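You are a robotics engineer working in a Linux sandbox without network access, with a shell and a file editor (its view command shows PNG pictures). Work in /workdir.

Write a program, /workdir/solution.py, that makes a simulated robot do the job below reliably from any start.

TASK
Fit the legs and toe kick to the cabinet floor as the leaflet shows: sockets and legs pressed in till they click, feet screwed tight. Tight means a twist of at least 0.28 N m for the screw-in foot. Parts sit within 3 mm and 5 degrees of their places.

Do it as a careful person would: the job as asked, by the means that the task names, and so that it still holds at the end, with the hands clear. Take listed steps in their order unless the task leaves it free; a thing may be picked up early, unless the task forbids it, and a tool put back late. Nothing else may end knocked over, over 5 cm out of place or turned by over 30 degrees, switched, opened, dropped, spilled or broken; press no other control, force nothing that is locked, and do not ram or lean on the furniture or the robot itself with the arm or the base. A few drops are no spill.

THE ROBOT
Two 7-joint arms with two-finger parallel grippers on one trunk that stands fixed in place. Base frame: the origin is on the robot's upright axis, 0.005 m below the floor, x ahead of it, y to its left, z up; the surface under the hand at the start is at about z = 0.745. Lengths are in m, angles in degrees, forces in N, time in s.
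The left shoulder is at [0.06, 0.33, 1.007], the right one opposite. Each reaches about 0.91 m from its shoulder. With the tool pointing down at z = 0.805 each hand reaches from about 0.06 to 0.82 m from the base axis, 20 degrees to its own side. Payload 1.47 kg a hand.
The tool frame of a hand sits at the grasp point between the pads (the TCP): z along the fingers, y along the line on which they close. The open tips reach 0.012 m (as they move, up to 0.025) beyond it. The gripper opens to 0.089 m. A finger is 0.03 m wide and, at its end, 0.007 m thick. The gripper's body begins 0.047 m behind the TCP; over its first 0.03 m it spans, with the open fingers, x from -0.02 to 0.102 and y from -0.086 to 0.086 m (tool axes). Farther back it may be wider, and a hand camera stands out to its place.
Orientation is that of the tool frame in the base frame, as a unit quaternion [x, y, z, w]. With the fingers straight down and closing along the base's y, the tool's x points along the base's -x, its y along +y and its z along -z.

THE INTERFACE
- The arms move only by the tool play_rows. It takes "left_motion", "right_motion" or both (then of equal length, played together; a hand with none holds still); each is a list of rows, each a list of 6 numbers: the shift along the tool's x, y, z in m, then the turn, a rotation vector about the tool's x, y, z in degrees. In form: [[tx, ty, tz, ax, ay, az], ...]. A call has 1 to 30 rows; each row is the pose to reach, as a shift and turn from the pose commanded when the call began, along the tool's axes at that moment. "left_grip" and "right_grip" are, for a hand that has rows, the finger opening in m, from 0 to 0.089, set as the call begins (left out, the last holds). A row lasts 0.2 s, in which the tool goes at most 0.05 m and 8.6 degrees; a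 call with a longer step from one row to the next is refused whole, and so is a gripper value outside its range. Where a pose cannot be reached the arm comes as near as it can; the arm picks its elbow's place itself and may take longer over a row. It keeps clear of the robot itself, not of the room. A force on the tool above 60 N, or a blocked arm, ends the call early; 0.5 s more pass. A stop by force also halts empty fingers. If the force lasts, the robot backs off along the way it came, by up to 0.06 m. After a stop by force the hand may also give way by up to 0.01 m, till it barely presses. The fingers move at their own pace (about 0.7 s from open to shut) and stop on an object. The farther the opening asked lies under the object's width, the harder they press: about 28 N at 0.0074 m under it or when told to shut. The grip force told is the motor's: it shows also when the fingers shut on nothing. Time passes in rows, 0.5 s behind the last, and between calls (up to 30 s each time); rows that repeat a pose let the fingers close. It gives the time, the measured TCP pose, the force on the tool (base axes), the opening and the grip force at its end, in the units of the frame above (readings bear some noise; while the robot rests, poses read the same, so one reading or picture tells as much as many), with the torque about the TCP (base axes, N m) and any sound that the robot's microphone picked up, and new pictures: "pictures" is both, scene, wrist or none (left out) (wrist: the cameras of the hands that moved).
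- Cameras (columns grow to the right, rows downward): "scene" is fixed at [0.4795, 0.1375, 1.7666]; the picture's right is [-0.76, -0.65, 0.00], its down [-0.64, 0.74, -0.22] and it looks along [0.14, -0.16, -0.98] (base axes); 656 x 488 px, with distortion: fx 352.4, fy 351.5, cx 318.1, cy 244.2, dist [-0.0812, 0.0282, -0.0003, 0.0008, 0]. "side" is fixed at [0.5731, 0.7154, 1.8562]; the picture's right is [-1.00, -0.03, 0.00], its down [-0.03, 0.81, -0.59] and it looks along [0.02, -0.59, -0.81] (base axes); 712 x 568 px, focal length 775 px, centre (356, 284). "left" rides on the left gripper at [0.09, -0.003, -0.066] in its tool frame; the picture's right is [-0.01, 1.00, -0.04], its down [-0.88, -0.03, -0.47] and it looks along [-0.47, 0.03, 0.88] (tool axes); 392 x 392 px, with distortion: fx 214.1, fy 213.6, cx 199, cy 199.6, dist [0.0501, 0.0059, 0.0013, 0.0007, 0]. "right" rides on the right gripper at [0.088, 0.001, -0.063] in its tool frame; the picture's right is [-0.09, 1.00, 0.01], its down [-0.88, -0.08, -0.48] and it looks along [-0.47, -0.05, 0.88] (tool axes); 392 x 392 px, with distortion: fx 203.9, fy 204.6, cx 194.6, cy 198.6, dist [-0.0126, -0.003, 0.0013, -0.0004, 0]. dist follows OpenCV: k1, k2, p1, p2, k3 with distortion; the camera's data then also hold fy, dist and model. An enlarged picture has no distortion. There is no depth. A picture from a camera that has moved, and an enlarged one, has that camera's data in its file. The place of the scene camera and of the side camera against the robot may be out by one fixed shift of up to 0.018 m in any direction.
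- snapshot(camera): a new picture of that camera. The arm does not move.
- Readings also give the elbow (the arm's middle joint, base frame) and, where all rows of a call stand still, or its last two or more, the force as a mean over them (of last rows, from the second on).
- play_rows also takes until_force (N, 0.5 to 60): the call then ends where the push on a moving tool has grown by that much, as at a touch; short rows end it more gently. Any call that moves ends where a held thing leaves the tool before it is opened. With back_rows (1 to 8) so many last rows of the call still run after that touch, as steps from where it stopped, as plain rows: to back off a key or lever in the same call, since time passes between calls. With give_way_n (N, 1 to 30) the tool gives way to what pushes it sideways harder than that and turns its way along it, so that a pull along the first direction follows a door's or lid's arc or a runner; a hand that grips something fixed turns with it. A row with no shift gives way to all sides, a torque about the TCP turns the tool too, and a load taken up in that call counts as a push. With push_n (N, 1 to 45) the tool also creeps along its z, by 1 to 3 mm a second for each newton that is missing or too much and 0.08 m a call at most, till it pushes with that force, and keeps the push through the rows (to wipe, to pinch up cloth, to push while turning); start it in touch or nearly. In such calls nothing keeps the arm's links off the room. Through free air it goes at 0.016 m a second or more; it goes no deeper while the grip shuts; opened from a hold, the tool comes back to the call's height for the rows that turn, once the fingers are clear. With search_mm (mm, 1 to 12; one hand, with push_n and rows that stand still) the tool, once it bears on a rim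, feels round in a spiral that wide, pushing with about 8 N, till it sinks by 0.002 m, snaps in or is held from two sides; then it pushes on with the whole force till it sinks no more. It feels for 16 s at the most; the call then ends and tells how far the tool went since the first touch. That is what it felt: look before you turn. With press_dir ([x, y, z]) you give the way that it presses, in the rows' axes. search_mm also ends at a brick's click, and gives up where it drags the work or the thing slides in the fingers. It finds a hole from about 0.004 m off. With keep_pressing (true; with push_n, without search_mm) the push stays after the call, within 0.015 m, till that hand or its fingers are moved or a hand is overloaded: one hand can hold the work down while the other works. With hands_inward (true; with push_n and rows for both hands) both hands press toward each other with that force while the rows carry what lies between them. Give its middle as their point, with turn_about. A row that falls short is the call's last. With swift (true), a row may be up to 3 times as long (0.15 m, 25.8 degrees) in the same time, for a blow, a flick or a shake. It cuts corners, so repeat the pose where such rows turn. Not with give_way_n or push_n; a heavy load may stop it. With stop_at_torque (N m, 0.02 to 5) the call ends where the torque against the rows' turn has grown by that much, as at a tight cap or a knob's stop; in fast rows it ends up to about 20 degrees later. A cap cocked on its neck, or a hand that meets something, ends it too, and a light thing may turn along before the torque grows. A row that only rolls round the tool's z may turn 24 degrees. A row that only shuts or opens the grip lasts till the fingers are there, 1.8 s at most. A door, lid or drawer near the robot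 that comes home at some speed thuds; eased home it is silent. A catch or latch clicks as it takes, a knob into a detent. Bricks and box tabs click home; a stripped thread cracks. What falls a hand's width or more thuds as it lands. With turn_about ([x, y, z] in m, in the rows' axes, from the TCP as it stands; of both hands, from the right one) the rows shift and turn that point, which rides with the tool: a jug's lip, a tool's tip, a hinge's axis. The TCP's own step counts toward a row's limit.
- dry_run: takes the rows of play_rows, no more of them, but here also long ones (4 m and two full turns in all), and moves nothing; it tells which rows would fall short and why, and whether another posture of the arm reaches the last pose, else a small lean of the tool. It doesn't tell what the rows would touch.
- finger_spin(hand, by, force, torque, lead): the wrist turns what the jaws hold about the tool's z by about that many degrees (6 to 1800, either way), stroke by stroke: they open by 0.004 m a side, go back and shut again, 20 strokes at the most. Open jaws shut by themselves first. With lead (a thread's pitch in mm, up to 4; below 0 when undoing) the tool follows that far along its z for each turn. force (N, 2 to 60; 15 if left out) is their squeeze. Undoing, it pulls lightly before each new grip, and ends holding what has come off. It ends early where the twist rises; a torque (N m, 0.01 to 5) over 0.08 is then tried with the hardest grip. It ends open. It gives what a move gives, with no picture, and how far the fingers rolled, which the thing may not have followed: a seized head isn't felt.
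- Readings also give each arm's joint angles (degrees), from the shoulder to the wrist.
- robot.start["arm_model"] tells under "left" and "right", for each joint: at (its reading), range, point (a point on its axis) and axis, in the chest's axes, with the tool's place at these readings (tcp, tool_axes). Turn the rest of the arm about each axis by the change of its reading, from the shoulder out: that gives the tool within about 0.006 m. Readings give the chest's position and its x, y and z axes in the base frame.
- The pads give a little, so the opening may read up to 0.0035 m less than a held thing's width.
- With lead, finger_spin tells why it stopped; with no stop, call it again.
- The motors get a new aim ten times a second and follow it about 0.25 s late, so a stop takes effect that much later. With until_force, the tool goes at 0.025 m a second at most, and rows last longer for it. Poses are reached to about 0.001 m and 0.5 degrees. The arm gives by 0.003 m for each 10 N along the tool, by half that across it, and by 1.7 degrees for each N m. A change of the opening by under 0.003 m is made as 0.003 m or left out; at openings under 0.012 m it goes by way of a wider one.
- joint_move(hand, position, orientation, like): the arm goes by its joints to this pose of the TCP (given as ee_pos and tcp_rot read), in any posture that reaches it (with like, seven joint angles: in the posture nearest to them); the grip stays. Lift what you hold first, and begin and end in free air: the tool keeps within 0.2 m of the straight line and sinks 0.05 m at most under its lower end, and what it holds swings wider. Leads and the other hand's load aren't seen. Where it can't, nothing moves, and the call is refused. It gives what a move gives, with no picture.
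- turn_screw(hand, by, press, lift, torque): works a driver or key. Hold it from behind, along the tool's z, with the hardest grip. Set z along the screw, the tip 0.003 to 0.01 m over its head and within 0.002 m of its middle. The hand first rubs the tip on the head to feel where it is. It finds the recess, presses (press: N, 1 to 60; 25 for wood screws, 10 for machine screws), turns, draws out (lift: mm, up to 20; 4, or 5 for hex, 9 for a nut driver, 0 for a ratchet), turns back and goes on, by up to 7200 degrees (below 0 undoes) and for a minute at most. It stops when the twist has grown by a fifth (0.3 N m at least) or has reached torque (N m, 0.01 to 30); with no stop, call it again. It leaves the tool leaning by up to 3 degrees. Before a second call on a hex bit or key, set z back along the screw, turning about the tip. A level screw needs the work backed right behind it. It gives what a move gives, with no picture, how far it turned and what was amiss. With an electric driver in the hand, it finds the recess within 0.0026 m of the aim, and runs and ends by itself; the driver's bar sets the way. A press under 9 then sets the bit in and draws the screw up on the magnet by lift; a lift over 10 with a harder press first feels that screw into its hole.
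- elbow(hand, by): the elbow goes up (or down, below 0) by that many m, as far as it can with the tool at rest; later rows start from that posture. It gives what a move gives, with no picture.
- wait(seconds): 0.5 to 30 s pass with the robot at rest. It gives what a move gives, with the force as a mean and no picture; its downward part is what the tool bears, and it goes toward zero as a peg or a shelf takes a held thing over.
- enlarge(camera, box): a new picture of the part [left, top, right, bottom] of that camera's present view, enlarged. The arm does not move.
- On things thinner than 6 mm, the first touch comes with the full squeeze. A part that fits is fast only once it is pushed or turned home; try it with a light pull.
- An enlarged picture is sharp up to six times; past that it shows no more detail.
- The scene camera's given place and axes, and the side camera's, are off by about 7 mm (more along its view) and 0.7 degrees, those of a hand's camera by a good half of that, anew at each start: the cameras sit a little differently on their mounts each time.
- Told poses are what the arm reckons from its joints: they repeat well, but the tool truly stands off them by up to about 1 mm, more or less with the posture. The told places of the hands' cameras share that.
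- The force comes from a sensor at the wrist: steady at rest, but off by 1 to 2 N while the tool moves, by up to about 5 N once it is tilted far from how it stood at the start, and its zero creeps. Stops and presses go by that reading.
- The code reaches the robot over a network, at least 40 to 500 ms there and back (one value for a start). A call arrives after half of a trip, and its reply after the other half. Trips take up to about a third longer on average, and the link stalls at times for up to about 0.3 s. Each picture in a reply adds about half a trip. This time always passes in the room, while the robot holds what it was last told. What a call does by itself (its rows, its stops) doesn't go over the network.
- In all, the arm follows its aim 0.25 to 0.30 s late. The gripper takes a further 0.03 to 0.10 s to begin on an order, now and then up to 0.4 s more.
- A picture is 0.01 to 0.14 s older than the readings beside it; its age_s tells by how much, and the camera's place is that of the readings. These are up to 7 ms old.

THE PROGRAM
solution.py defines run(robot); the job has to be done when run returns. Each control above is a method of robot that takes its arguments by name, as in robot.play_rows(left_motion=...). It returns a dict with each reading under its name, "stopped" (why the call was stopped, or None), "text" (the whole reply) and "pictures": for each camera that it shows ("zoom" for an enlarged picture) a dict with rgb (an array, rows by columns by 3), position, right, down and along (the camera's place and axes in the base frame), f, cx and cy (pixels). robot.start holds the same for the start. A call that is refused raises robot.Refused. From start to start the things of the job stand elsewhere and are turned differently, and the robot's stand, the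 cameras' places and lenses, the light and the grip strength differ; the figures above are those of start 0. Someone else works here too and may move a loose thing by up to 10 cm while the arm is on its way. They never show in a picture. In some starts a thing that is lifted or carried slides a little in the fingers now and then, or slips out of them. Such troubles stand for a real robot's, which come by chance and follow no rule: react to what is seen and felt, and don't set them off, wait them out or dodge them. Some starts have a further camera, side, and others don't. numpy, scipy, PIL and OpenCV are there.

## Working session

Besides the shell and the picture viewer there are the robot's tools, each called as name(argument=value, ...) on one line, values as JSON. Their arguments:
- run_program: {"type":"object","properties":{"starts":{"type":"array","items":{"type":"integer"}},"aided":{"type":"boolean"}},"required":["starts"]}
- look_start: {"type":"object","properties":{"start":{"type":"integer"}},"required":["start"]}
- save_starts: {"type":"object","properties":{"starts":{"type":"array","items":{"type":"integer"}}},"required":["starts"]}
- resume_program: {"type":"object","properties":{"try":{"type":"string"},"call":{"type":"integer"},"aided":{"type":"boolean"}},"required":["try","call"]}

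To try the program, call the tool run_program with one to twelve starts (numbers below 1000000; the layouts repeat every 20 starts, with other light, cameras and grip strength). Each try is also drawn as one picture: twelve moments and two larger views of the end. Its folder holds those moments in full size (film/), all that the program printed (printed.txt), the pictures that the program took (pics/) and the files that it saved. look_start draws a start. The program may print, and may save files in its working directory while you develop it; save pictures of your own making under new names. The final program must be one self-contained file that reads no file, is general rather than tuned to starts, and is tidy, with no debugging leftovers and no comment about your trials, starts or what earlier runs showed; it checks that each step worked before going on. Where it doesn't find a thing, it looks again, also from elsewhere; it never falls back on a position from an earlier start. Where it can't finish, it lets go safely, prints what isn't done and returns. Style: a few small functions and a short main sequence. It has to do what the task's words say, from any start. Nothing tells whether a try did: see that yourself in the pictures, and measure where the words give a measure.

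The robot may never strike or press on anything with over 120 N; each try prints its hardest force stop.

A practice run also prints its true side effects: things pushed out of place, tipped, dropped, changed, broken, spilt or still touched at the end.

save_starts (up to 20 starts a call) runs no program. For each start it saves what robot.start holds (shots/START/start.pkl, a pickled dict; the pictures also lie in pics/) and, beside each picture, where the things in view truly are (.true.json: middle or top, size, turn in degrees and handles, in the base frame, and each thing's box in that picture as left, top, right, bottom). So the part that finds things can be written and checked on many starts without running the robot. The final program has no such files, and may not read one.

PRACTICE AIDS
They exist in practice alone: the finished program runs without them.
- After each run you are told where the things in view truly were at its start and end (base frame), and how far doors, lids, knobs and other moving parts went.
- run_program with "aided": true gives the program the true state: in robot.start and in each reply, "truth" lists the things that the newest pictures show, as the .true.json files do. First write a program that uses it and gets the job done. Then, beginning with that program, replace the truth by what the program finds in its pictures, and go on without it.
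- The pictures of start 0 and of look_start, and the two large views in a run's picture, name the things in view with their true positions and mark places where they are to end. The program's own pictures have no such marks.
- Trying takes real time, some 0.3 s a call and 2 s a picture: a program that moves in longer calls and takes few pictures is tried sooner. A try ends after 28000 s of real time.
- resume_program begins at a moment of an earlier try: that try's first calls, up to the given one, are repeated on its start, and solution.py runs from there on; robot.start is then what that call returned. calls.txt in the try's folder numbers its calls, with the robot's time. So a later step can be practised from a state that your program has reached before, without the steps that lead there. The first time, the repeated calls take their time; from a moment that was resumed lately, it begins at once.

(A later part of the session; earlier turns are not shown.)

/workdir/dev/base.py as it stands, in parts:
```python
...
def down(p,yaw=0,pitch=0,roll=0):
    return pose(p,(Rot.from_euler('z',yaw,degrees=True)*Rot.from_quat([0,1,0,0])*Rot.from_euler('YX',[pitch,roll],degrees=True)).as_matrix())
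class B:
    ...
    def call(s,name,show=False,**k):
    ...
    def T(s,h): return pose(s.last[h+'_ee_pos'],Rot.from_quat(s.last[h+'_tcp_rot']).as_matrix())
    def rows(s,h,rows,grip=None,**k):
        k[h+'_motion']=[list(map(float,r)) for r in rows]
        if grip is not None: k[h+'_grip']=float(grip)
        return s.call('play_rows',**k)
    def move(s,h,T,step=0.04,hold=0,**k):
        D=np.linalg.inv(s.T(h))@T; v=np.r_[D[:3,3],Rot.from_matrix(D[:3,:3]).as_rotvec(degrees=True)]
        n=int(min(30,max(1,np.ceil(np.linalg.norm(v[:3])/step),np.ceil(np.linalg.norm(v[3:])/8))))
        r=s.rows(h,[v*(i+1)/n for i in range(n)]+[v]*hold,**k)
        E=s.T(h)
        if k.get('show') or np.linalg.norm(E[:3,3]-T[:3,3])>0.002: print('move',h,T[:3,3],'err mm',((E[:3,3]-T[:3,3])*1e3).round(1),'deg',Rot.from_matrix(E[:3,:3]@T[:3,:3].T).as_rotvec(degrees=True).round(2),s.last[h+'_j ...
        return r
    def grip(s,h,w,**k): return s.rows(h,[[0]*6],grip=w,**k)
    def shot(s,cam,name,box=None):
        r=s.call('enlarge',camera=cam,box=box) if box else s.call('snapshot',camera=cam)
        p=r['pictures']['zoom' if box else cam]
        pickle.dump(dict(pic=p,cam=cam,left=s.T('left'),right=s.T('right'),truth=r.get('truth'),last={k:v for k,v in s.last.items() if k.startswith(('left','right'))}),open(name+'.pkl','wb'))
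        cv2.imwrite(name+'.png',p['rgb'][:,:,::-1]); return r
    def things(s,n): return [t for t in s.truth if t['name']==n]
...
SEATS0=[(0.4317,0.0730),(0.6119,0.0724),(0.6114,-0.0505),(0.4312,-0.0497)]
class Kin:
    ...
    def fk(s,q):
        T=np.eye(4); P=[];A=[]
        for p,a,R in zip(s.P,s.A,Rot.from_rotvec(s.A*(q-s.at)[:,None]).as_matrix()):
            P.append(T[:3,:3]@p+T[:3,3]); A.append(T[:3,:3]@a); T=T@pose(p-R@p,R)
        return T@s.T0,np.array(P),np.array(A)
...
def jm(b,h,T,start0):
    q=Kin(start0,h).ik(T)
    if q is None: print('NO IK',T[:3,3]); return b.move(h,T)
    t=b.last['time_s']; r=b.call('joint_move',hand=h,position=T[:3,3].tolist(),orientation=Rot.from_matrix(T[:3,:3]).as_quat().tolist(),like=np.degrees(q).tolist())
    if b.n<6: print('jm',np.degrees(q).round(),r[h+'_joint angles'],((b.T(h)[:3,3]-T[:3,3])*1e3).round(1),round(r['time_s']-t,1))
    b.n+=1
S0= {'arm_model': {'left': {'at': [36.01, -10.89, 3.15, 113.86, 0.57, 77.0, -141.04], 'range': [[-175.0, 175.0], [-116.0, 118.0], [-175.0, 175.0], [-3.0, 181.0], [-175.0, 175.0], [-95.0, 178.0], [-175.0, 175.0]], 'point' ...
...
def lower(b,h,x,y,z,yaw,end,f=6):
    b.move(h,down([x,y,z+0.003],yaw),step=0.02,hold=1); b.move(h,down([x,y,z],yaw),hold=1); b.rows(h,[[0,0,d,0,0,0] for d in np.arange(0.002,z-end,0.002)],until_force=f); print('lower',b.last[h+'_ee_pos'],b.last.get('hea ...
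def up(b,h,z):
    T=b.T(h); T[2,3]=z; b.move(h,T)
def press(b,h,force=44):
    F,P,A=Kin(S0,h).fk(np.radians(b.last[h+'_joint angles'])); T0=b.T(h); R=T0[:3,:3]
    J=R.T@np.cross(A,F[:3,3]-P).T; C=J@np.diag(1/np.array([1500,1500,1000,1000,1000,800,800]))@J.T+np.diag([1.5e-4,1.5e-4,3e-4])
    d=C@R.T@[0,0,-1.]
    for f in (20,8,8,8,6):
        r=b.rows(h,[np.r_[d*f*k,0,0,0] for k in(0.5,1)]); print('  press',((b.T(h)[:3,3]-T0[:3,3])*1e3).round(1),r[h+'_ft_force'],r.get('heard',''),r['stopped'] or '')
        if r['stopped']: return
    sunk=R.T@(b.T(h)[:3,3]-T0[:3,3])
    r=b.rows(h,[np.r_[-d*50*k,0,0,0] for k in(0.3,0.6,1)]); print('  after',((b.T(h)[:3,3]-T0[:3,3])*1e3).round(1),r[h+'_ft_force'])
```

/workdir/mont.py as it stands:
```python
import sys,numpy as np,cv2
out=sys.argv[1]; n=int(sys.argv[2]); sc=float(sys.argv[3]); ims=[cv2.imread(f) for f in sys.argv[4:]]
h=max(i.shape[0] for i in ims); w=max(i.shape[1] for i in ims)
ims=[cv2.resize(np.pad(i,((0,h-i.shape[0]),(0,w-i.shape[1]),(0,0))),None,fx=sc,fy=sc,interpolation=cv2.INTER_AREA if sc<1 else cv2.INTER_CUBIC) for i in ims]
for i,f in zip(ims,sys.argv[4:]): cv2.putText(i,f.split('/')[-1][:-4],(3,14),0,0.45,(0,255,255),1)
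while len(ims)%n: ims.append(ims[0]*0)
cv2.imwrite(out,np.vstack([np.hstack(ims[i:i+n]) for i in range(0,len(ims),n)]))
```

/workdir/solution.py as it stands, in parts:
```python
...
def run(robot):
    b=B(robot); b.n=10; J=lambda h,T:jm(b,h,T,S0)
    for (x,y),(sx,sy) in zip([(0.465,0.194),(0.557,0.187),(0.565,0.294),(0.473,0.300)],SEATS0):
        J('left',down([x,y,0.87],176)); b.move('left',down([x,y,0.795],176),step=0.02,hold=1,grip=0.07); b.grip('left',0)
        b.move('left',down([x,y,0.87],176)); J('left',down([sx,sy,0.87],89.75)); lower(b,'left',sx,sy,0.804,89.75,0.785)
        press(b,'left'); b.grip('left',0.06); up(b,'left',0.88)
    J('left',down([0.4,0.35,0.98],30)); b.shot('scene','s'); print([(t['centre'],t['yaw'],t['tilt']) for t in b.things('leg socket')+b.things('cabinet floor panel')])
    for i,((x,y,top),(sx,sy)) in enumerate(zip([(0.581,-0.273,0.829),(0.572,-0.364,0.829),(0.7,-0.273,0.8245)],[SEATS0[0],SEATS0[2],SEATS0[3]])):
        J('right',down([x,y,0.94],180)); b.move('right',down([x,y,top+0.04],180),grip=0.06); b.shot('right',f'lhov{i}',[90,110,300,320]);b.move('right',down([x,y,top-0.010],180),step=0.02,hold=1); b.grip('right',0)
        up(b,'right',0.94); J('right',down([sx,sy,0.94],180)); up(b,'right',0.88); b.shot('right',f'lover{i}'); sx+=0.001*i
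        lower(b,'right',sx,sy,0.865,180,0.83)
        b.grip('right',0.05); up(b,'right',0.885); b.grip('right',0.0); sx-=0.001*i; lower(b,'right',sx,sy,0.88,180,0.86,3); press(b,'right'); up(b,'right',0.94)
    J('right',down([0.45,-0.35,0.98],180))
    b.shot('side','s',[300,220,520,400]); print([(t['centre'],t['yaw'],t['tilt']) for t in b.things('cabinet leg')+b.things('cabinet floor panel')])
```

resume_program(try="008_start0", call=34, aided=true)

```text
start 0: the program ran to its end; ended at 277 s after 142 calls; force stops 0; side effects: none; picture: runs/010_start0/film.png
truly, at the start (base frame, m): cabinet floor panel middle [0.521, -0.009, 0.754], turned 180.0 degrees; toe kick middle [0.723, -0.021, 0.81], turned -98.0 degrees; leg socket middle [0.565, 0.294, 0.775], turned 86.0 degrees; leg socket middle [0.557, 0.187, 0.775], turned 86.0 degrees; leg socket middle [0.473, 0.3, 0.775], turned 86.0 degrees; leg socket middle [0.465, 0.194, 0.775], turned 86.0 degrees; cabinet leg middle [0.581, -0.273, 0.789], turned -148.0 degrees; cabinet leg middle [0.572, -0.364, 0.789], turned 157.0 degrees; cabinet leg middle [0.7, -0.273, 0.785], turned -85.0 degrees; cabinet leg middle [0.787, -0.348, 0.762], turned -152.0 degrees; screw-in foot middle [0.421, -0.256, 0.77], turned -57.0 degrees; screw-in foot middle [0.411, -0.347, 0.77], turned 114.0 degrees; screw-in foot middle [0.51, -0.265, 0.77], turned 157.0 degrees; screw-in foot middle [0.509, -0.443, 0.764], turned 48.0 degrees; leg parts board middle [0.515, -0.312, 0.756], turned -96.0 degrees; leg socket parts board middle [0.515, 0.244, 0.756], turned -94.0 degrees
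truly, at the end (base frame, m): cabinet floor panel middle [0.521, -0.008, 0.754], turned 180.0 degrees; toe kick middle [0.723, -0.021, 0.81], turned -98.0 degrees; leg socket middle [0.611, -0.049, 0.771], turned -1.0 degrees; leg socket middle [0.612, 0.074, 0.771], turned -1.0 degrees; leg socket middle [0.431, -0.048, 0.771], turned -1.0 degrees; leg socket middle [0.432, 0.075, 0.771], turned -1.0 degrees; cabinet leg middle [0.432, 0.075, 0.807], turned -152.0 degrees; cabinet leg middle [0.611, -0.049, 0.807], turned 158.0 degrees; cabinet leg middle [0.431, -0.048, 0.807], turned -89.0 degrees; cabinet leg middle [0.787, -0.348, 0.762], turned -152.0 degrees; screw-in foot middle [0.42, -0.256, 0.77], turned -57.0 degrees; screw-in foot middle [0.411, -0.347, 0.77], turned 114.0 degrees; screw-in foot middle [0.51, -0.265, 0.77], turned 157.0 degrees; screw-in foot middle [0.509, -0.443, 0.764], turned 48.0 degrees; leg parts board middle [0.515, -0.312, 0.756], turned -96.0 degrees; leg socket parts board middle [0.513, 0.244, 0.756], turned -94.0 degrees
ress [-1.7  0.9 -7.5] [-0.3, -1.6, 15.5]  
  press [-1.8  1.  -7.8] [-0.5, -1.5, 20.9]  
  press [-1.6  1.  -8.6] [-2.9, -0.3, 30.7] snap 
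  press [-1.9  1.2 -8.6] [-2.1, -0.3, 34.3]  
  after [ 0.4  1.  -3.7] [-0.5, -0.2, -7.1]
move left [0.6114 0.0721 0.88  ] err mm [0.4 1.  2.2] deg [-0.24  0.73  0.16] [22.9, 31.4, 2.8, 87.9, -1.9, 61.0, -64.2]
lower [0.6122, -0.0506, 0.7932] 
  press [-0.5  0.3 -1.4] [2.6, -0.2, 14.7] snap 
  press [-0.6  0.4 -1.5] [1.2, 0.4, 22.8]  
  press [-0.7  0.4 -1.6] [1.8, 0.3, 29.0]  
  press [-0.7  0.5 -1.7] [-0.4, 1.4, 36.2]  
STOPPED stopped in row 2 (left hand): the arm was blocked; the commanded pose is now the measured one
  press [-1.1  1.1 -2. ] [-0.6, 1.2, 0.8]  stopped in row 2 (left hand): the arm was blocked; the commanded pose is now the measured one
lower [0.4316, -0.0504, 0.793] 
  press [-0.2  0.1 -0.3] [0.1, -0.7, 17.1]  
  press [-0.2  0.1 -0.4] [-1.0, 1.7, 25.6]  
  press [-0.4  0.3 -0.9] [-0.5, 0.9, 31.6]  
  press [-0.7  0.7 -1.6] [-4.1, 3.2, 42.7] snap 
  press [-0.7  0.7 -1.7] [-4.0, 2.9, 45.1]  
  after [-0.8  0.7 -1.6] [-0.5, -0.1, -1.3]
[([0.611, -0.049, 0.771], -1.0, 0), ([0.612, 0.074, 0.771], -1.0, 0), ([0.431, -0.048, 0.771], -1.0, 0), ([0.435, 0.074, 0.782], -1.0, 0), ([0.521, -0.008, 0.754], 180.0, 0)]
lower [0.4313, 0.0736, 0.8395] 
lower [0.4314, 0.073, 0.8739] 
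  press [-0.2  0.1 -0.3] [-1.7, -1.4, 17.4]  
  press [-0.5  0.3 -0.4] [-1.7, -1.8, 24.3]  
  press [-0.6 -0.1 -0.6] [-2.5, -1.8, 30.7]  
  press [-0.9 -0.2 -2.6] [-2.6, -2.2, 36.7] snap, snap 
  press [-0.9 -0.2 -2.6] [-3.2, -3.3, 42.5]  
  after [ 1.1  0.  -0.8] [-0.1, -0.5, -0.6]
lower [0.6121, -0.0492, 0.8562] 
lower [0.6114, -0.0507, 0.8724] 
  press [-1.1 -0.1  0. ] [-1.2, -1.4, 17.1]  
  press [-1.4 -0.3 -0.1] [-1.6, -1.1, 23.8]  
  press [-1.5 -0.4 -0.3] [-3.7, -1.9, 31.7]  
  press [-1.3 -0.4 -1.1] [-2.1, -1.7, 36.9] snap 
  press [-1.3 -0.5 -1.1] [-3.1, -2.1, 42.0]  
  after [-1.  -0.4 -0.7] [0.0, -0.8, -0.8]
lower [0.4326, -0.0493, 0.858] 
lower [0.4317, -0.0501, 0.8726] 
  press [-0.5  0.  -0.2] [-2.0, -1.8, 18.3]  
  press [-0.9  0.  -0.2] [-1.8, -1.7, 24.5]  
  press [-1.3 -0.2 -0.3] [-2.6, -2.5, 32.2]  
  press [-0.7 -0.3 -1.3] [-0.3, -2.0, 37.6] snap 
  press [-0.7 -0.3 -1.3] [-1.8, -3.1, 44.2]  
  after [-0.7 -0.3 -0.6] [-0.1, -0.6, -0.8]
[([0.432, 0.075, 0.807], -152.0, 0), ([0.611, -0.049, 0.807], 158.0, 0), ([0.431, -0.048, 0.807], -89.0, 0), ([0.787, -0.348, 0.762], -152.0, 90), ([0.521, -0.008, 0.754], 180.0, 0)]
```

```bash
cd /workdir; R=$(ls -d runs/* | tail -1); head -c -2000 $R/printed.txt | tr -s ' '; tail -1 $R/calls.txt
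```

```text
lower [0.4318, 0.0732, 0.8011] 
 press [-1.8 1.3 -8.5] [2.5, -1.0, 3.0] 
 press [-1.8 1.2 -8.7] [2.6, 0.3, 11.0] 
 press [-1.8 1.2 -8.8] [1.9, 0.2, 17.7] 
 press [-1.9 1.2 -9.3] [0.9, -0.1, 24.2] 
 press [-1.9 1.2 -9.5] [1.3, 0.5, 31.0] 
 after [ 0.2 -0.5 0.8] [-0.1, 0.1, -0.3]
lower [0.6108, 0.0718, 0.7998] 
 press [-1.6 0.8 -7.3] [-0.1, -1.7, 7.9] 
 press [-1.7 0.9 -7.5] [-0.3, -1.6, 15.5] 
 press [-1.8 1. -7.8] [-0.5, -1.5, 20.9] 
 press [-1.6 1. -8.6] [-2.9, -0.3, 30.7] snap 
 press [-1.9 1.2 -8.6] [-2.1, -0.3, 34.3] 
 after [ 0.4 1. -3.7] [-0.5, -0.2, -7.1]
move left [0.6114 0.0721 0.88 ] err mm [0.4 1. 2.2] deg [-0.24 0.73 0.16] [22.9, 31.4, 2.8, 87.9, -1.9, 61.0, -64.2]
lower [0.6122, -0.0506, 0.7932] 
 press [-0.5 0.3 -1.4] [2.6, -0.2, 14.7] snap 
 press [-0.6 0.4 -1.5] [1.2, 0.4, 22.8] 
 press [-0.7 0.4 -1.6]176 277.1 s enlarge
```

```bash
cd /workdir
cat > dev/e6.py <<'E'
def run(robot):
    b=B(robot); b.n=10; J=lambda h,T:jm(b,h,T,S0); h='right'
    def tr(): b.shot(h,'t'); print([(t['centre'],t['yaw'],t['tilt']) for t in b.things('screw-in foot')+b.things('cabinet floor panel') if t['centre'][1]>-0.15])
    for i,((x,y,top),(sx,sy)) in enumerate(zip([(0.51,-0.265,0.790),(0.4205,-0.256,0.790)],[(0.4312,-0.0482),(0.6112,-0.0492)])):
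        J(h,down([x,y,0.94],180)); b.move(h,down([x,y,top+0.06],180),grip=0.075); b.move(h,down([x,y,top+0.006],180),step=0.02,hold=1); b.grip(h,0,show=True)
        up(b,h,0.94); J(h,down([sx,sy,0.94],180)); up(b,h,0.905); b.shot(h,f'fover{i}',[70,110,330,370])
        lower(b,h,sx,sy,0.897,180,0.865); tr()
        if i==0:
            b.call('finger_spin',show=True,hand=h,by=360,force=15,lead=3); tr()
            b.call('finger_spin',show=True,hand=h,by=1800,force=20,lead=3,torque=0.35); tr()
            b.shot(h,'fdone',[70,110,330,370])
        else:
            for k in range(10):
                b.rows(h,[[0,0,0,0,0,20*j] for j in range(1,8 if k==0 else 15)],push_n=5,stop_at_torque=0.2,show=True)
                if k<2: tr()
                if b.last['stopped']: break
                b.grip(h,0.068); b.rows(h,[[0,0,0,0,0,-20*j] for j in range(1,15)]); b.grip(h,0)
            tr()
            for k in range(8):
                r=b.rows(h,[[0,0,0,0,0,2]]*2); print(r[h+'_moment'],r[h+'_ft_force'],r[h+'_joint angles'][6],r.get('heard'))
            tr()
        b.grip(h,0.075); up(b,h,0.95)
E
cat dev/base.py dev/e6.py > solution.py
```

```text
(no output)
```

resume_program(try="010_start0", call=175, aided=true)

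```text
start 0: the program ran to its end; ended at 387 s after 58 calls; force stops 0; side effects: none; picture: runs/011_start0/film.png
truly, at the start (base frame, m): cabinet floor panel middle [0.521, -0.009, 0.754], turned 180.0 degrees; toe kick middle [0.723, -0.021, 0.81], turned -98.0 degrees; leg socket middle [0.565, 0.294, 0.775], turned 86.0 degrees; leg socket middle [0.557, 0.187, 0.775], turned 86.0 degrees; leg socket middle [0.473, 0.3, 0.775], turned 86.0 degrees; leg socket middle [0.465, 0.194, 0.775], turned 86.0 degrees; cabinet leg middle [0.581, -0.273, 0.789], turned -148.0 degrees; cabinet leg middle [0.572, -0.364, 0.789], turned 157.0 degrees; cabinet leg middle [0.7, -0.273, 0.785], turned -85.0 degrees; cabinet leg middle [0.787, -0.348, 0.762], turned -152.0 degrees; screw-in foot middle [0.421, -0.256, 0.77], turned -57.0 degrees; screw-in foot middle [0.411, -0.347, 0.77], turned 114.0 degrees; screw-in foot middle [0.51, -0.265, 0.77], turned 157.0 degrees; screw-in foot middle [0.509, -0.443, 0.764], turned 48.0 degrees; leg parts board middle [0.515, -0.312, 0.756], turned -96.0 degrees; leg socket parts board middle [0.515, 0.244, 0.756], turned -94.0 degrees
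truly, at the end (base frame, m): cabinet floor panel middle [0.527, 0.0, 0.754], turned -178.0 degrees; toe kick middle [0.723, -0.021, 0.81], turned -98.0 degrees; leg socket middle [0.893, -0.247, 0.772], turned -99.0 degrees; leg socket middle [0.613, 0.085, 0.771], turned 2.0 degrees; leg socket middle [0.439, -0.045, 0.773], turned 2.0 degrees; leg socket middle [0.433, 0.078, 0.771], turned 2.0 degrees; cabinet leg middle [0.433, 0.078, 0.807], turned -150.0 degrees; cabinet leg middle [0.929, -0.253, 0.768], turned 83.0 degrees; cabinet leg middle [0.761, -0.278, 0.762], turned -97.0 degrees; cabinet leg middle [0.787, -0.348, 0.762], turned -152.0 degrees; screw-in foot middle [0.613, -0.194, 0.764], turned 144.0 degrees; screw-in foot middle [0.41, -0.348, 0.77], turned 114.0 degrees; screw-in foot middle [0.438, -0.045, 0.788], turned 38.0 degrees; screw-in foot middle [0.509, -0.443, 0.764], turned 48.0 degrees; toe kick parts board middle [0.738, -0.023, 0.763], turned -98.0 degrees; leg socket parts board middle [0.513, 0.243, 0.756], turned -94.0 degrees
0.7, -0.84] | right_moment: [0.12, -0.06, 0.0] | right_grip_width: 0.0 | right_grip_force: 20.9 | stops so far: 1 | fingers rolled: 0.0 | strokes: 0 | stopped: the jaws are shut, and hold nothing
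[([0.43, -0.048, 0.788], 33.0, 0), ([0.52, -0.008, 0.754], 179.0, 0)]
>> play_rows {'right_grip': 0.0}
   time_s: 328.6 | right_ee_pos: [0.4204, -0.2563, 0.7956] | right_ft_force: [-0.4, -0.8, -0.7] | right_mean force: [-0.36, -0.7, -0.53] | right_moment: [0.12, -0.08, -0.01] | right_grip_width: 0.0548 | right_grip_force: 28.3 | stops so far: 1
lower [0.6113, -0.0495, 0.8647] 
[([0.611, -0.05, 0.84], -58.0, 1), ([0.43, -0.048, 0.788], 33.0, 0), ([0.52, -0.008, 0.754], 179.0, 0)]
>> play_rows {'push_n': 5, 'stop_at_torque': 0.2}
   time_s: 343.1 | right_ee_pos: [0.6115, -0.0492, 0.8466] | right_ft_force: [-0.4, -0.6, -0.9] | right_moment: [0.1, -0.06, 0.0] | right_grip_width: 0.0548 | right_grip_force: 27.7 | stops so far: 1
[([0.612, -0.05, 0.822], 163.0, 2), ([0.43, -0.048, 0.788], 33.0, 0), ([0.52, -0.008, 0.754], 179.0, 0)]
>> play_rows {'push_n': 5, 'stop_at_torque': 0.2}
   time_s: 353.3 | right_ee_pos: [0.6112, -0.0493, 0.8114] | right_ft_force: [-0.6, -0.9, -1.1] | right_moment: [0.14, -0.09, -0.01] | right_grip_width: 0.0 | right_grip_force: 22.1 | stops so far: 1
[([0.43, -0.048, 0.788], 33.0, 0), ([0.52, -0.008, 0.754], 179.0, 0)]
>> play_rows {'push_n': 5, 'stop_at_torque': 0.2}
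   time_s: 364.1 | right_ee_pos: [0.6135, -0.0509, 0.787] | right_ft_force: [-1.1, -2.7, 6.7] | right_moment: [0.12, -0.12, 0.03] | right_grip_width: 0.0 | right_grip_force: 21.4 | stops so far: 1
>> play_rows {'push_n': 5, 'stop_at_torque': 0.2}
   time_s: 372.8 | right_ee_pos: [0.6117, -0.0489, 0.7875] | right_ft_force: [-1.8, -1.7, 2.7] | right_moment: [0.04, -0.04, -0.04] | right_grip_width: 0.0 | right_grip_force: 23.3 | stops so far: 1 | stopped in row 3 (right hand): the held thing left the tool; the commanded pose is now the measured one
[([0.438, -0.045, 0.788], 38.0, 0), ([0.527, 0.0, 0.754], -178.0, 0)]
[0.13, -0.08, -0.01] [-0.5, -0.8, -0.7] -83.6 None
[0.16, -0.1, 0.0] [-0.6, -1.0, -0.6] -81.7 None
[0.17, -0.04, -0.02] [-0.3, -1.1, -0.7] -79.9 None
[0.15, -0.07, -0.02] [-0.5, -0.9, -0.6] -78.1 None
[0.18, -0.06, -0.01] [-0.5, -1.1, -0.6] -76.3 None
[0.15, -0.05, -0.01] [-0.4, -0.9, -0.9] -74.5 None
[0.13, -0.07, -0.02] [-0.5, -0.8, -0.8] -72.7 None
[0.15, -0.08, -0.01] [0.2, -0.7, 0.7] -70.9 None
[([0.438, -0.045, 0.788], 38.0, 0), ([0.527, 0.0, 0.754], -178.0, 0)]
```

```bash
cd /workdir; R=$(ls -d runs/* | tail -1); head -c -2000 $R/printed.txt | tr -s ' ' | sed 's/right_//g'; tail -1 $R/calls.txt
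```

```text
>> play_rows {'grip': 0.0}
 time_s: 281.0 | ee_pos: [0.5102, -0.2656, 0.7966] | ft_force: [-0.4, -0.4, -0.7] | mean force: [-0.43, -0.43, -0.6] | moment: [0.11, -0.06, -0.01] | grip_width: 0.0545 | grip_force: 27.2 | stops so far: 1
lower [0.4315, -0.0479, 0.8656] 
[([0.432, -0.049, 0.839], 157.0, 1), ([0.52, -0.008, 0.754], 179.0, 0)]
>> finger_spin {'hand': 'right', 'by': 360, 'force': 15, 'lead': 3}
 time_s: 315.4 | ee_pos: [0.431, -0.0476, 0.8608] | ft_force: [-0.3, -0.7, -0.8] | mean force: [-0.35, -0.74, -0.83] | moment: [0.12, -0.06, 0.0] | grip_width: 0.0 | grip_force: 20.8 | stops so far: 1 | fingers rolled: 120.0 | strokes: 2 | stopped: the grip shut on nothing
[([0.43, -0.048, 0.788], 33.0, 0), ([0.52, -0.008, 0.754], 179.0, 0)]
>> finger_spin {'hand': 'right', 'by': 1800, 'force': 20, 'lead': 3, 'torque': 0.35}
 time_s: 318.1 | ee_pos: [0.431, -0.0476, 0.8608] | ft_force: [-0.4, -0.7, -0.9] | mean force: [-0.38, -0.7, -0.84] | moment: [0.12, -0.06, 0.0] | grip_width: 0.0 | grip_force: 20.9 | stops so far: 1 | fingers rolled: 0.0 | strokes: 0 | stopped: the jaws are shut, and hold nothing
[([0.43, -0.048, 0.788], 33.0, 0), ([0.52, -0.008, 0.754], 179.0, 0)]
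>> play_rows {'grip': 0.0}
 time_s: 328.6 | ee_pos: [0.4204, -0.2563, 0.7956] | ft_force: [-0.4, -0.8, -0.7] | mean force: [-0.36, -0.7, -0.53] | moment: [0.12, -0.08, -0.01] | grip_width: 0.0548 233 386.6 s play_rows
```

```bash
cd /workdir/runs/011_start0; ls film; python3 ../../mont.py ../../v/a.png 4 0.7 film/0[4-9]*.png fover0.png ../010_start0/s.png; diff <(head -175 calls.txt) <(head -175 ../010_start0/calls.txt) | head -5
```

```text
00_57s.png
01_75s.png
02_93s.png
03_105s.png
04_125s.png
05_148s.png
06_177s.png
07_209s.png
08_245s.png
09_273s.png
10_332s.png
11_387s.png
48,53c48,53
< 48 84.3 s play_rows
< 49 85.6 s play_rows
< 50 86.8 s play_rows
< 51 89.1 s joint_move
```

View /workdir/v/a.png

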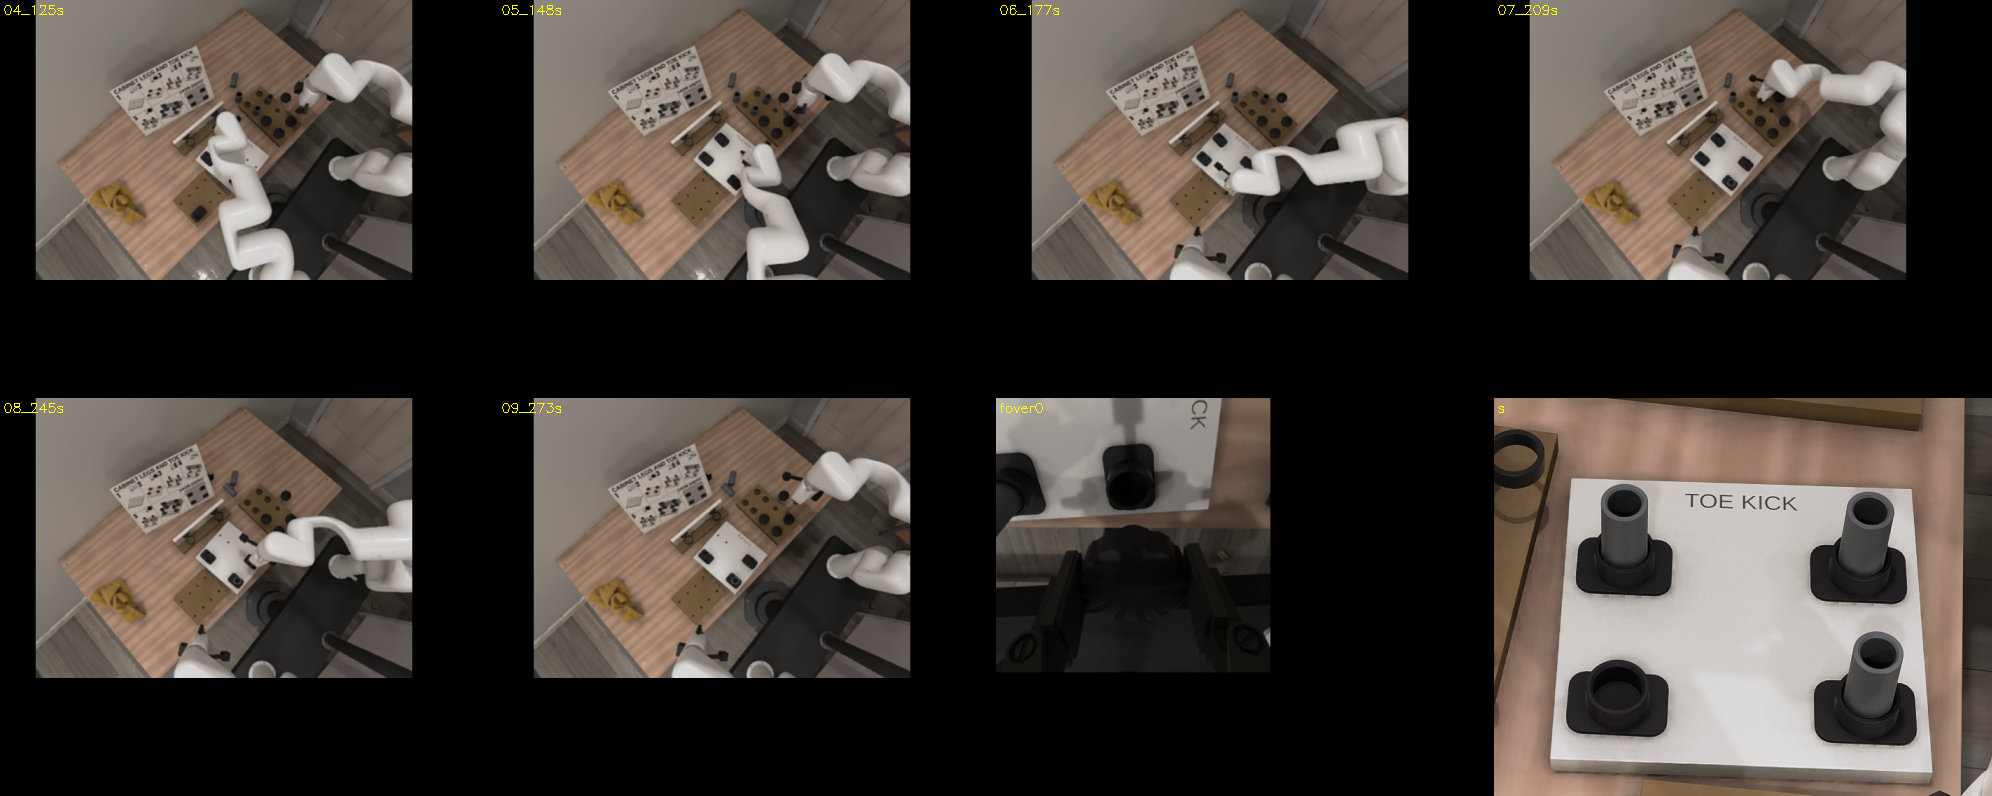

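```bash
cd /workdir
python3 - <<'E'
s=open('dev/e6.py').read()
pre='''    J('right',down([0.45,-0.35,0.98],180))
    for (x,y),(sx,sy) in zip([(0.465,0.194),(0.557,0.187)],SEATS0[2:]):
        J('left',down([x,y,0.87],176)); b.move('left',down([x,y,0.799],176),step=0.02,hold=1,grip=0.07); b.grip('left',0)
        b.move('left',down([x,y,0.87],176)); J('left',down([sx,sy,0.87],89.75)); lower(b,'left',sx,sy,0.808,89.75,0.785,10)
        press(b,'left'); b.grip('left',0.06); up(b,'left',0.88)
    J('left',down([0.4,0.35,0.98],30))
    for i,((x,y,top),(sx,sy)) in enumerate(zip([(0.581,-0.273,0.829),(0.572,-0.364,0.829)],SEATS0[2:])):
        J('right',down([x,y,0.94],180)); b.move('right',down([x,y,top-0.010],180),step=0.02,hold=1,grip=0.06); b.grip('right',0)
        up(b,'right',0.94); J('right',down([sx,sy,0.94],180))
        lower(b,'right',sx,sy,0.865,180,0.83)
        b.grip('right',0.05); up(b,'right',0.885); b.grip('right',0.0); lower(b,'right',sx,sy,0.88,180,0.86,3); press(b,'right'); up(b,'right',0.94)
'''
s=s.replace("    for i,((x,y,top)",pre+"    for i,((x,y,top)",1).replace("[(0.4312,-0.0482),(0.6112,-0.0492)]","[SEATS0[3],SEATS0[2]]")
s='''
def press(b,h,force=44):
    F,P,A=Kin(S0,h).fk(np.radians(b.last[h+'_joint angles'])); T0=b.T(h); R=T0[:3,:3]
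    J=R.T@np.cross(A,F[:3,3]-P).T; C=J@np.diag(1/np.array([1500,1500,1000,1000,1000,800,800]))@J.T+np.diag([1.5e-4,1.5e-4,3e-4])
    d=C@R.T@[0,0,-1.]
    r=b.rows(h,[np.r_[d*f,0,0,0] for f in range(3,70,3)],until_force=force); print('  press',((b.T(h)[:3,3]-T0[:3,3])*1e3).round(1),r[h+'_ft_force'],r.get('heard',''),(r['stopped'] or '')[:60])
'''+s
open('dev/e7.py','w').write(s)
E
cat dev/base.py dev/e7.py > solution.py
```

```text
(no output)
```

run_program(starts=[0], aided=true)

```text
start 0: the program ran to its end; ended at 280 s after 114 calls; force stops 0; side effects: none; picture: runs/012_start0/film.png
truly, at the start (base frame, m): cabinet floor panel middle [0.521, -0.009, 0.754], turned 180.0 degrees; toe kick middle [0.723, -0.021, 0.81], turned -98.0 degrees; leg socket middle [0.565, 0.294, 0.775], turned 86.0 degrees; leg socket middle [0.557, 0.187, 0.775], turned 86.0 degrees; leg socket middle [0.473, 0.3, 0.775], turned 86.0 degrees; leg socket middle [0.465, 0.194, 0.775], turned 86.0 degrees; cabinet leg middle [0.581, -0.273, 0.789], turned -148.0 degrees; cabinet leg middle [0.572, -0.364, 0.789], turned 157.0 degrees; cabinet leg middle [0.7, -0.273, 0.785], turned -85.0 degrees; cabinet leg middle [0.787, -0.348, 0.762], turned -152.0 degrees; screw-in foot middle [0.421, -0.256, 0.77], turned -57.0 degrees; screw-in foot middle [0.411, -0.347, 0.77], turned 114.0 degrees; screw-in foot middle [0.51, -0.265, 0.77], turned 157.0 degrees; screw-in foot middle [0.509, -0.443, 0.764], turned 48.0 degrees; leg parts board middle [0.515, -0.312, 0.756], turned -96.0 degrees; leg socket parts board middle [0.515, 0.244, 0.756], turned -94.0 degrees
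truly, at the end (base frame, m): cabinet floor panel middle [0.603, -0.063, 0.754], turned 177.0 degrees; toe kick middle [0.772, -0.023, 0.81], turned -93.0 degrees; leg socket middle [0.565, 0.293, 0.775], turned 86.0 degrees; leg socket middle [0.511, -0.099, 0.771], turned -3.0 degrees; leg socket middle [0.473, 0.301, 0.775], turned 86.0 degrees; leg socket middle [0.691, -0.108, 0.771], turned -3.0 degrees; cabinet leg middle [0.691, -0.108, 0.807], turned -154.0 degrees; cabinet leg middle [0.511, -0.099, 0.807], turned 152.0 degrees; cabinet leg middle [0.7, -0.273, 0.785], turned -85.0 degrees; cabinet leg middle [0.787, -0.348, 0.762], turned -152.0 degrees; screw-in foot middle [0.598, 0.094, 0.764], turned 58.0 degrees; screw-in foot middle [0.41, -0.348, 0.77], turned 114.0 degrees; screw-in foot middle [0.511, -0.099, 0.85], turned -19.0 degrees; screw-in foot middle [0.509, -0.443, 0.764], turned 48.0 degrees; toe kick parts board middle [0.788, -0.024, 0.763], turned -93.0 degrees; leg socket parts board middle [0.515, 0.244, 0.756], turned -94.0 degrees
 -0.01] | right_grip_width: 0.0679 | right_grip_force: 0.0 | fingers rolled: 528.0 | strokes: 6 | stopped: the twist at the wrist rose to the torque asked for
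[([0.431, -0.049, 0.85], -30.0, 0), ([0.529, -0.036, 0.754], 163.0, 0)]
>> play_rows {'right_grip': 0.0}
   time_s: 219.4 | right_ee_pos: [0.4198, -0.2559, 0.7965] | right_ft_force: [-0.3, -0.4, -0.6] | right_mean force: [-0.26, -0.49, -0.5] | right_moment: [0.08, -0.05, 0.0] | right_grip_width: 0.0548 | right_grip_force: 27.5
lower [0.6114, -0.0505, 0.8689] 
[([0.611, -0.051, 0.843], -57.0, 0), ([0.431, -0.049, 0.85], -30.0, 0), ([0.529, -0.036, 0.754], 163.0, 0)]
>> play_rows {'push_n': 5, 'stop_at_torque': 0.2}
   time_s: 236.2 | right_ee_pos: [0.6112, -0.0507, 0.8524] | right_ft_force: [-0.2, -0.5, -1.1] | right_moment: [0.09, -0.04, -0.01] | right_grip_width: 0.0548 | right_grip_force: 27.7
[([0.612, -0.052, 0.827], 163.0, 0), ([0.431, -0.049, 0.85], -30.0, 0), ([0.529, -0.036, 0.754], 163.0, 0)]
>> play_rows {'push_n': 5, 'stop_at_torque': 0.2}
   time_s: 247.1 | right_ee_pos: [0.6104, -0.0501, 0.8214] | right_ft_force: [-0.2, -0.4, -0.4] | right_moment: [0.07, -0.03, -0.01] | right_grip_width: 0.0 | right_grip_force: 22.5
[([0.646, -0.02, 0.791], -171.0, 96), ([0.478, -0.073, 0.85], -22.0, 0), ([0.572, -0.045, 0.754], 172.0, 0)]
>> play_rows {'push_n': 5, 'stop_at_torque': 0.2}
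   time_s: 258.1 | right_ee_pos: [0.6122, -0.0508, 0.7871] | right_ft_force: [-0.4, -0.4, 2.4] | right_moment: [0.07, -0.02, 0.0] | right_grip_width: 0.0 | right_grip_force: 15.4
>> play_rows {'push_n': 5, 'stop_at_torque': 0.2}
   time_s: 266.3 | right_ee_pos: [0.6114, -0.0505, 0.7874] | right_ft_force: [-1.9, -1.6, 4.9] | right_moment: [0.08, 0.09, 0.05] | right_grip_width: 0.0 | right_grip_force: 23.0 | stopped in row 3 (right hand): the held thing left the tool; the commanded pose is now the measured one
[([0.598, 0.094, 0.764], 58.0, 180), ([0.511, -0.099, 0.85], -19.0, 0), ([0.603, -0.062, 0.754], 177.0, 0)]
[0.11, -0.09, -0.02] [-0.5, -0.6, -0.8] -82.8 None
[0.09, -0.06, -0.01] [-0.4, -0.6, -0.7] -81.0 None
[0.08, -0.08, -0.01] [-0.5, -0.5, -0.9] -79.1 None
[0.12, -0.09, -0.01] [-0.5, -0.7, -1.0] -77.3 None
[0.09, -0.07, -0.01] [-0.3, -0.6, -0.6] -75.7 None
[0.09, -0.04, -0.01] [-0.3, -0.5, -0.6] -73.7 None
[0.11, -0.1, -0.01] [-0.6, -0.6, -0.7] -72.2 None
[0.08, -0.05, -0.02] [-0.3, -0.5, -0.7] -70.2 None
[([0.598, 0.094, 0.764], 58.0, 180), ([0.511, -0.099, 0.85], -19.0, 0), ([0.603, -0.063, 0.754], 177.0, 0)]
```

```bash
cd /workdir; R=$(ls -d runs/* | tail -1); head -c -2000 $R/printed.txt | tr -s ' ' | sed 's/right_//g'; tail -1 $R/calls.txt
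```

```text
lower [0.612, -0.0511, 0.7974] 
 press [-1.7 1.2 -5.7] [-1.2, 0.9, 1.8] snap stopped in row 19 (left hand): the force on the tool changed
lower [0.4311, -0.0497, 0.7969] 
 press [-1.1 1.2 -5.3] [-3.7, 1.5, 2.1] snap stopped in row 21 (left hand): the force on the tool changed
lower [0.6107, -0.0496, 0.8563] 
lower [0.6115, -0.0502, 0.8725] 
 press [-1.2 -0.9 -1. ] [-1.2, -1.0, 2.9] snap stopped in row 19 (right hand): the force on the tool change
lower [0.4314, -0.05, 0.8564] 
lower [0.4315, -0.0496, 0.8726] 
 press [-0.7 -0.5 -1. ] [-0.6, -0.9, 2.9] snap stopped in row 18 (right hand): the force on the tool change
>> play_rows {'grip': 0.0}
 time_s: 123.5 | ee_pos: [0.5097, -0.2663, 0.796] | ft_force: [0.3, -0.3, 2.1] | mean force: [-0.23, 0.18, 1.13] | moment: [0.12, -0.02, -0.01] | grip_width: 0.0548 | grip_force: 28.0
lower [0.4305, -0.049, 0.8865] 
[([0.431, -0.05, 0.861], 157.0, 0), ([0.521, -0.009, 0.754], 180.0, 0)]
>> finger_spin {'hand': 'right', 'by': 360, 'force': 15, 'lead': 3}
 time_s: 161.6 | ee_pos: [0.4309, -0.0495, 0.8826] | ft_force: [-0.1, -0.3, -0.5] | mean force: [-0.01, -0.24, -0.54] | moment: [0.05, -0.02, 0.0] | grip_width: 0.0687 | grip_force: 0.0 | fingers rolled: 360.0 | strokes: 4
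[([0.431, -0.05, 0.856], 157.0, 0), ([0.521, -0.009, 0.754], 180.0, 0)]
>> finger_spin {'hand': 'right', 'by': 1800, 'force': 20, 'lead': 3, 'torque': 0.35}
 time_s: 209.8 | ee_pos: [0.4313, -0.049, 0.8774] | ft_force: [-0.3, -0.5, -0.6] | mean force: [-0.38, -0.37, -0.51] | moment: [0.08, -0.04, -0.01] | grip_width: 0.0679 | grip_force: 0.0 | fingers rolled: 528.0 | strokes: 6 | stopped: the twist at the wrist rose to the torque asked for
[([0.431, -0.049, 0.85], -30.0, 0), ([0.529, -0.036, 0.754], 163.0, 0)]
>> play_rows {'grip': 0.0}
 time_s: 219.4 | ee_pos: [0.4198, -0.2559, 0.7965] | ft_force: [-0.3, -0.4, -0.6] | mean force: [-0.26, -0.49, -0.5] | moment: [0.08, -0.05, 0.0] | grip_width: 0.0548 | grip_force: 27.5
lower [0.611114 280.1 s play_rows
```

```bash
cd /workdir
python3 - <<'E'
s=open('dev/e7.py').read()
s=s.replace("zip([(0.465,0.194),(0.557,0.187)],SEATS0[2:])","zip([(0.465,0.194)],SEATS0[3:])").replace(",(0.572,-0.364,0.829)],SEATS0[2:])","],SEATS0[3:])").replace(",(0.4205,-0.256,0.790)]","]")
s=s[:s.index("        if i==0:\n            b.call('finger_spin'")]+'''
        def st(r): print(r[h+'_ee_pos'],r[h+'_moment'][2],r[h+'_ft_force'],r[h+'_joint angles'][6],r[h+'_grip_width'],r.get('heard'),(r['stopped'] or '')[:70])
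        st(b.last)
        for k in range(6):
            b.grip(h,0.068); a=-165-b.last[h+'_joint angles'][6]; b.rows(h,[[0,0,0,0,0,a*j/15] for j in range(1,16)]); st(b.grip(h,0))
            r=b.rows(h,[[0,0,0.0041*j*10/360,0,0,10*j] for j in range(1,31)],stop_at_torque=0.12); st(r); tr()
            if r['stopped']: break
        st(b.rows(h,[Z]*8,push_n=20,give_way_n=3,keep_pressing=True))
        for k in range(14):
            r=b.rows(h,[[0,0,0,0,0,2]]*2,push_n=20,keep_pressing=True); st(r)
        tr()
        b.grip(h,0.075); up(b,h,0.95); tr()
'''
open('dev/e8.py','w').write(s)
E
cat dev/base.py dev/e8.py > solution.py
```

```text
(no output)
```

run_program(starts=[0], aided=true)

```text
start 0: the program ran to its end; ended at 147 s after 75 calls; force stops 0; side effects: none; picture: runs/013_start0/film.png
truly, at the start (base frame, m): cabinet floor panel middle [0.521, -0.009, 0.754], turned 180.0 degrees; toe kick middle [0.723, -0.021, 0.81], turned -98.0 degrees; leg socket middle [0.565, 0.294, 0.775], turned 86.0 degrees; leg socket middle [0.557, 0.187, 0.775], turned 86.0 degrees; leg socket middle [0.473, 0.3, 0.775], turned 86.0 degrees; leg socket middle [0.465, 0.194, 0.775], turned 86.0 degrees; cabinet leg middle [0.581, -0.273, 0.789], turned -148.0 degrees; cabinet leg middle [0.572, -0.364, 0.789], turned 157.0 degrees; cabinet leg middle [0.7, -0.273, 0.785], turned -85.0 degrees; cabinet leg middle [0.787, -0.348, 0.762], turned -152.0 degrees; screw-in foot middle [0.421, -0.256, 0.77], turned -57.0 degrees; screw-in foot middle [0.411, -0.347, 0.77], turned 114.0 degrees; screw-in foot middle [0.51, -0.265, 0.77], turned 157.0 degrees; screw-in foot middle [0.509, -0.443, 0.764], turned 48.0 degrees; leg parts board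 middle [0.515, -0.312, 0.756], turned -96.0 degrees; leg socket parts board middle [0.515, 0.244, 0.756], turned -94.0 degrees
truly, at the end (base frame, m): cabinet floor panel middle [0.521, -0.01, 0.754], turned 180.0 degrees; toe kick middle [0.723, -0.021, 0.81], turned -98.0 degrees; leg socket middle [0.565, 0.294, 0.775], turned 86.0 degrees; leg socket middle [0.557, 0.187, 0.775], turned 86.0 degrees; leg socket middle [0.473, 0.3, 0.775], turned 86.0 degrees; leg socket middle [0.431, -0.051, 0.771], turned -1.0 degrees; cabinet leg middle [0.431, -0.051, 0.807], turned -148.0 degrees; cabinet leg middle [0.571, -0.364, 0.789], turned 158.0 degrees; cabinet leg middle [0.7, -0.273, 0.785], turned -85.0 degrees; cabinet leg middle [0.787, -0.348, 0.762], turned -152.0 degrees; screw-in foot middle [0.42, -0.256, 0.77], turned -56.0 degrees; screw-in foot middle [0.41, -0.347, 0.77], turned 114.0 degrees; screw-in foot middle [0.431, -0.051, 0.85], turned -16.0 degrees; screw-in foot middle [0.509, -0.443, 0.764], turned 48.0 degrees; leg socket parts board middle [0.515, 0.244, 0.756], turned -94.0 degrees; leg parts board middle [0.515, -0.312, 0.756], turned -96.0 degrees
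 the tool change
>> play_rows {'right_grip': 0.0}
   time_s: 70.2 | right_ee_pos: [0.5094, -0.2652, 0.7961] | right_ft_force: [-0.2, -0.5, 0.0] | right_mean force: [-0.01, -0.4, 0.11] | right_moment: [0.09, -0.02, -0.02] | right_grip_width: 0.0548 | right_grip_force: 27.7
lower [0.4313, -0.0501, 0.8865] 
[([0.431, -0.05, 0.861], 157.0, 0), ([0.521, -0.01, 0.754], 180.0, 0)]
[0.4313, -0.0501, 0.8865] 0.0 [-0.4, -0.6, 0.7] 38.7 0.0548 snap stopped in row 8 (right hand): the force on the tool changed by as muc
[0.4317, -0.0502, 0.8867] -0.01 [-0.2, -0.1, -0.1] -164.4 0.0545 None 
[0.431, -0.0497, 0.8832] -0.02 [-0.2, 0.0, -0.1] 134.6 0.0545 None 
[([0.431, -0.051, 0.857], -143.0, 0), ([0.521, -0.01, 0.754], 180.0, 0)]
[0.4312, -0.05, 0.8834] -0.01 [-0.2, -0.1, 0.0] -164.0 0.0545 None 
[0.4311, -0.05, 0.88] 0.02 [0.2, -0.1, -0.1] 135.1 0.0545 None 
[([0.431, -0.051, 0.854], -84.0, 0), ([0.521, -0.01, 0.754], 180.0, 0)]
[0.4314, -0.05, 0.8799] -0.01 [-0.2, -0.6, -0.1] -163.6 0.0548 None 
STOPPED stopped in row 29 (right hand): the torque grew by the amount asked; the commanded pose is now the measured one
[0.431, -0.05, 0.8767] -0.13 [-0.1, -0.3, 0.0] 110.7 0.0548 None stopped in row 29 (right hand): the torque grew by the amount asked; t
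[([0.431, -0.051, 0.851], 1.0, 0), ([0.521, -0.01, 0.754], 180.0, 0)]
[0.4313, -0.0497, 0.8766] -0.08 [-2.9, -2.4, 20.6] 110.7 0.0548 None 
[0.4311, -0.0498, 0.8766] 0.15 [-2.4, -2.1, 19.3] 112.2 0.0548 None 
[0.4311, -0.0498, 0.8766] 0.17 [-2.1, -2.1, 19.0] 114.3 0.0548 None 
[0.4312, -0.0498, 0.8766] 0.2 [-2.9, -2.6, 21.1] 116.3 0.0548 None 
[0.4313, -0.0497, 0.8766] 0.21 [-2.1, -1.9, 18.6] 117.9 0.0548 None 
[0.4312, -0.0498, 0.8765] 0.22 [-2.8, -2.5, 21.1] 120.1 0.0548 None 
[0.4313, -0.0497, 0.8765] 0.27 [-3.1, -2.8, 21.0] 122.2 0.0548 None 
[0.4313, -0.0498, 0.8765] 0.24 [-3.1, -2.3, 20.7] 124.1 0.0548 None 
[0.4312, -0.0498, 0.8765] 0.25 [-2.4, -1.8, 19.2] 125.6 0.0548 None 
[0.4312, -0.0498, 0.8764] 0.39 [-2.5, -2.1, 19.4] 127.9 0.0548 None 
[0.4311, -0.0498, 0.8764] 1.27 [-2.3, -3.5, 21.1] 128.1 0.0548 None 
[0.4312, -0.0492, 0.8761] 1.6 [-1.2, -2.7, 18.7] 129.8 0.0548 None 
[0.4314, -0.0488, 0.8758] 1.37 [-2.0, -3.2, 20.2] 132.2 0.0548 None 
[0.4312, -0.0484, 0.8759] 1.49 [-0.9, -1.3, 17.9] 133.6 0.0545 None 
[0.4313, -0.0483, 0.8757] 1.64 [-1.4, -2.2, 19.8] 135.5 0.0545 None 
[([0.431, -0.051, 0.85], -17.0, 0), ([0.521, -0.01, 0.754], 180.0, 0)]
[([0.431, -0.051, 0.85], -16.0, 0), ([0.521, -0.01, 0.754], 180.0, 0)]
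```

```bash
cd /workdir; R=$(ls -d runs/* | tail -1); head -c -2000 $R/printed.txt | tr -s ' ' | sed 's/right_//g'; tail -1 $R/calls.txt
```

```text
lower [0.4317, -0.05, 0.7972] 
 press [-1.6 1.4 -5.7] [-1.9, 1.5, 1.5] snap stopped in row 21 (left hand): the force on the tool changed
lower [0.4315, -0.0497, 0.838] 
lower [0.431, -0.0498, 0.8728] 
 press [-0.8 -0.1 -1.4] [-1.4, -1.2, 2.8] snap stopped in row 18 (right hand): the force on the tool change
>> play_rows {'grip': 0.0}
 time_s: 70.2 | ee_pos: [0.5094, -0.2652, 0.7961] | ft_force: [-0.2, -0.5, 0.0] | mean force: [-0.01, -0.4, 0.11] | moment: [0.09, -0.02, -0.02] | grip_width: 0.0548 | grip_force: 27.7
lower [0.4313, -0.0501, 0.8865] 
[([0.431, -0.05, 0.861], 157.0, 0), ([0.521, -0.01, 0.754], 180.0, 0)]
[0.4313, -0.0501, 0.8865] 0.0 [-0.4, -0.6, 0.7] 38.7 0.0548 snap stopped in row 8 (right hand): the force on the tool chang75 146.5 s snapshot
```

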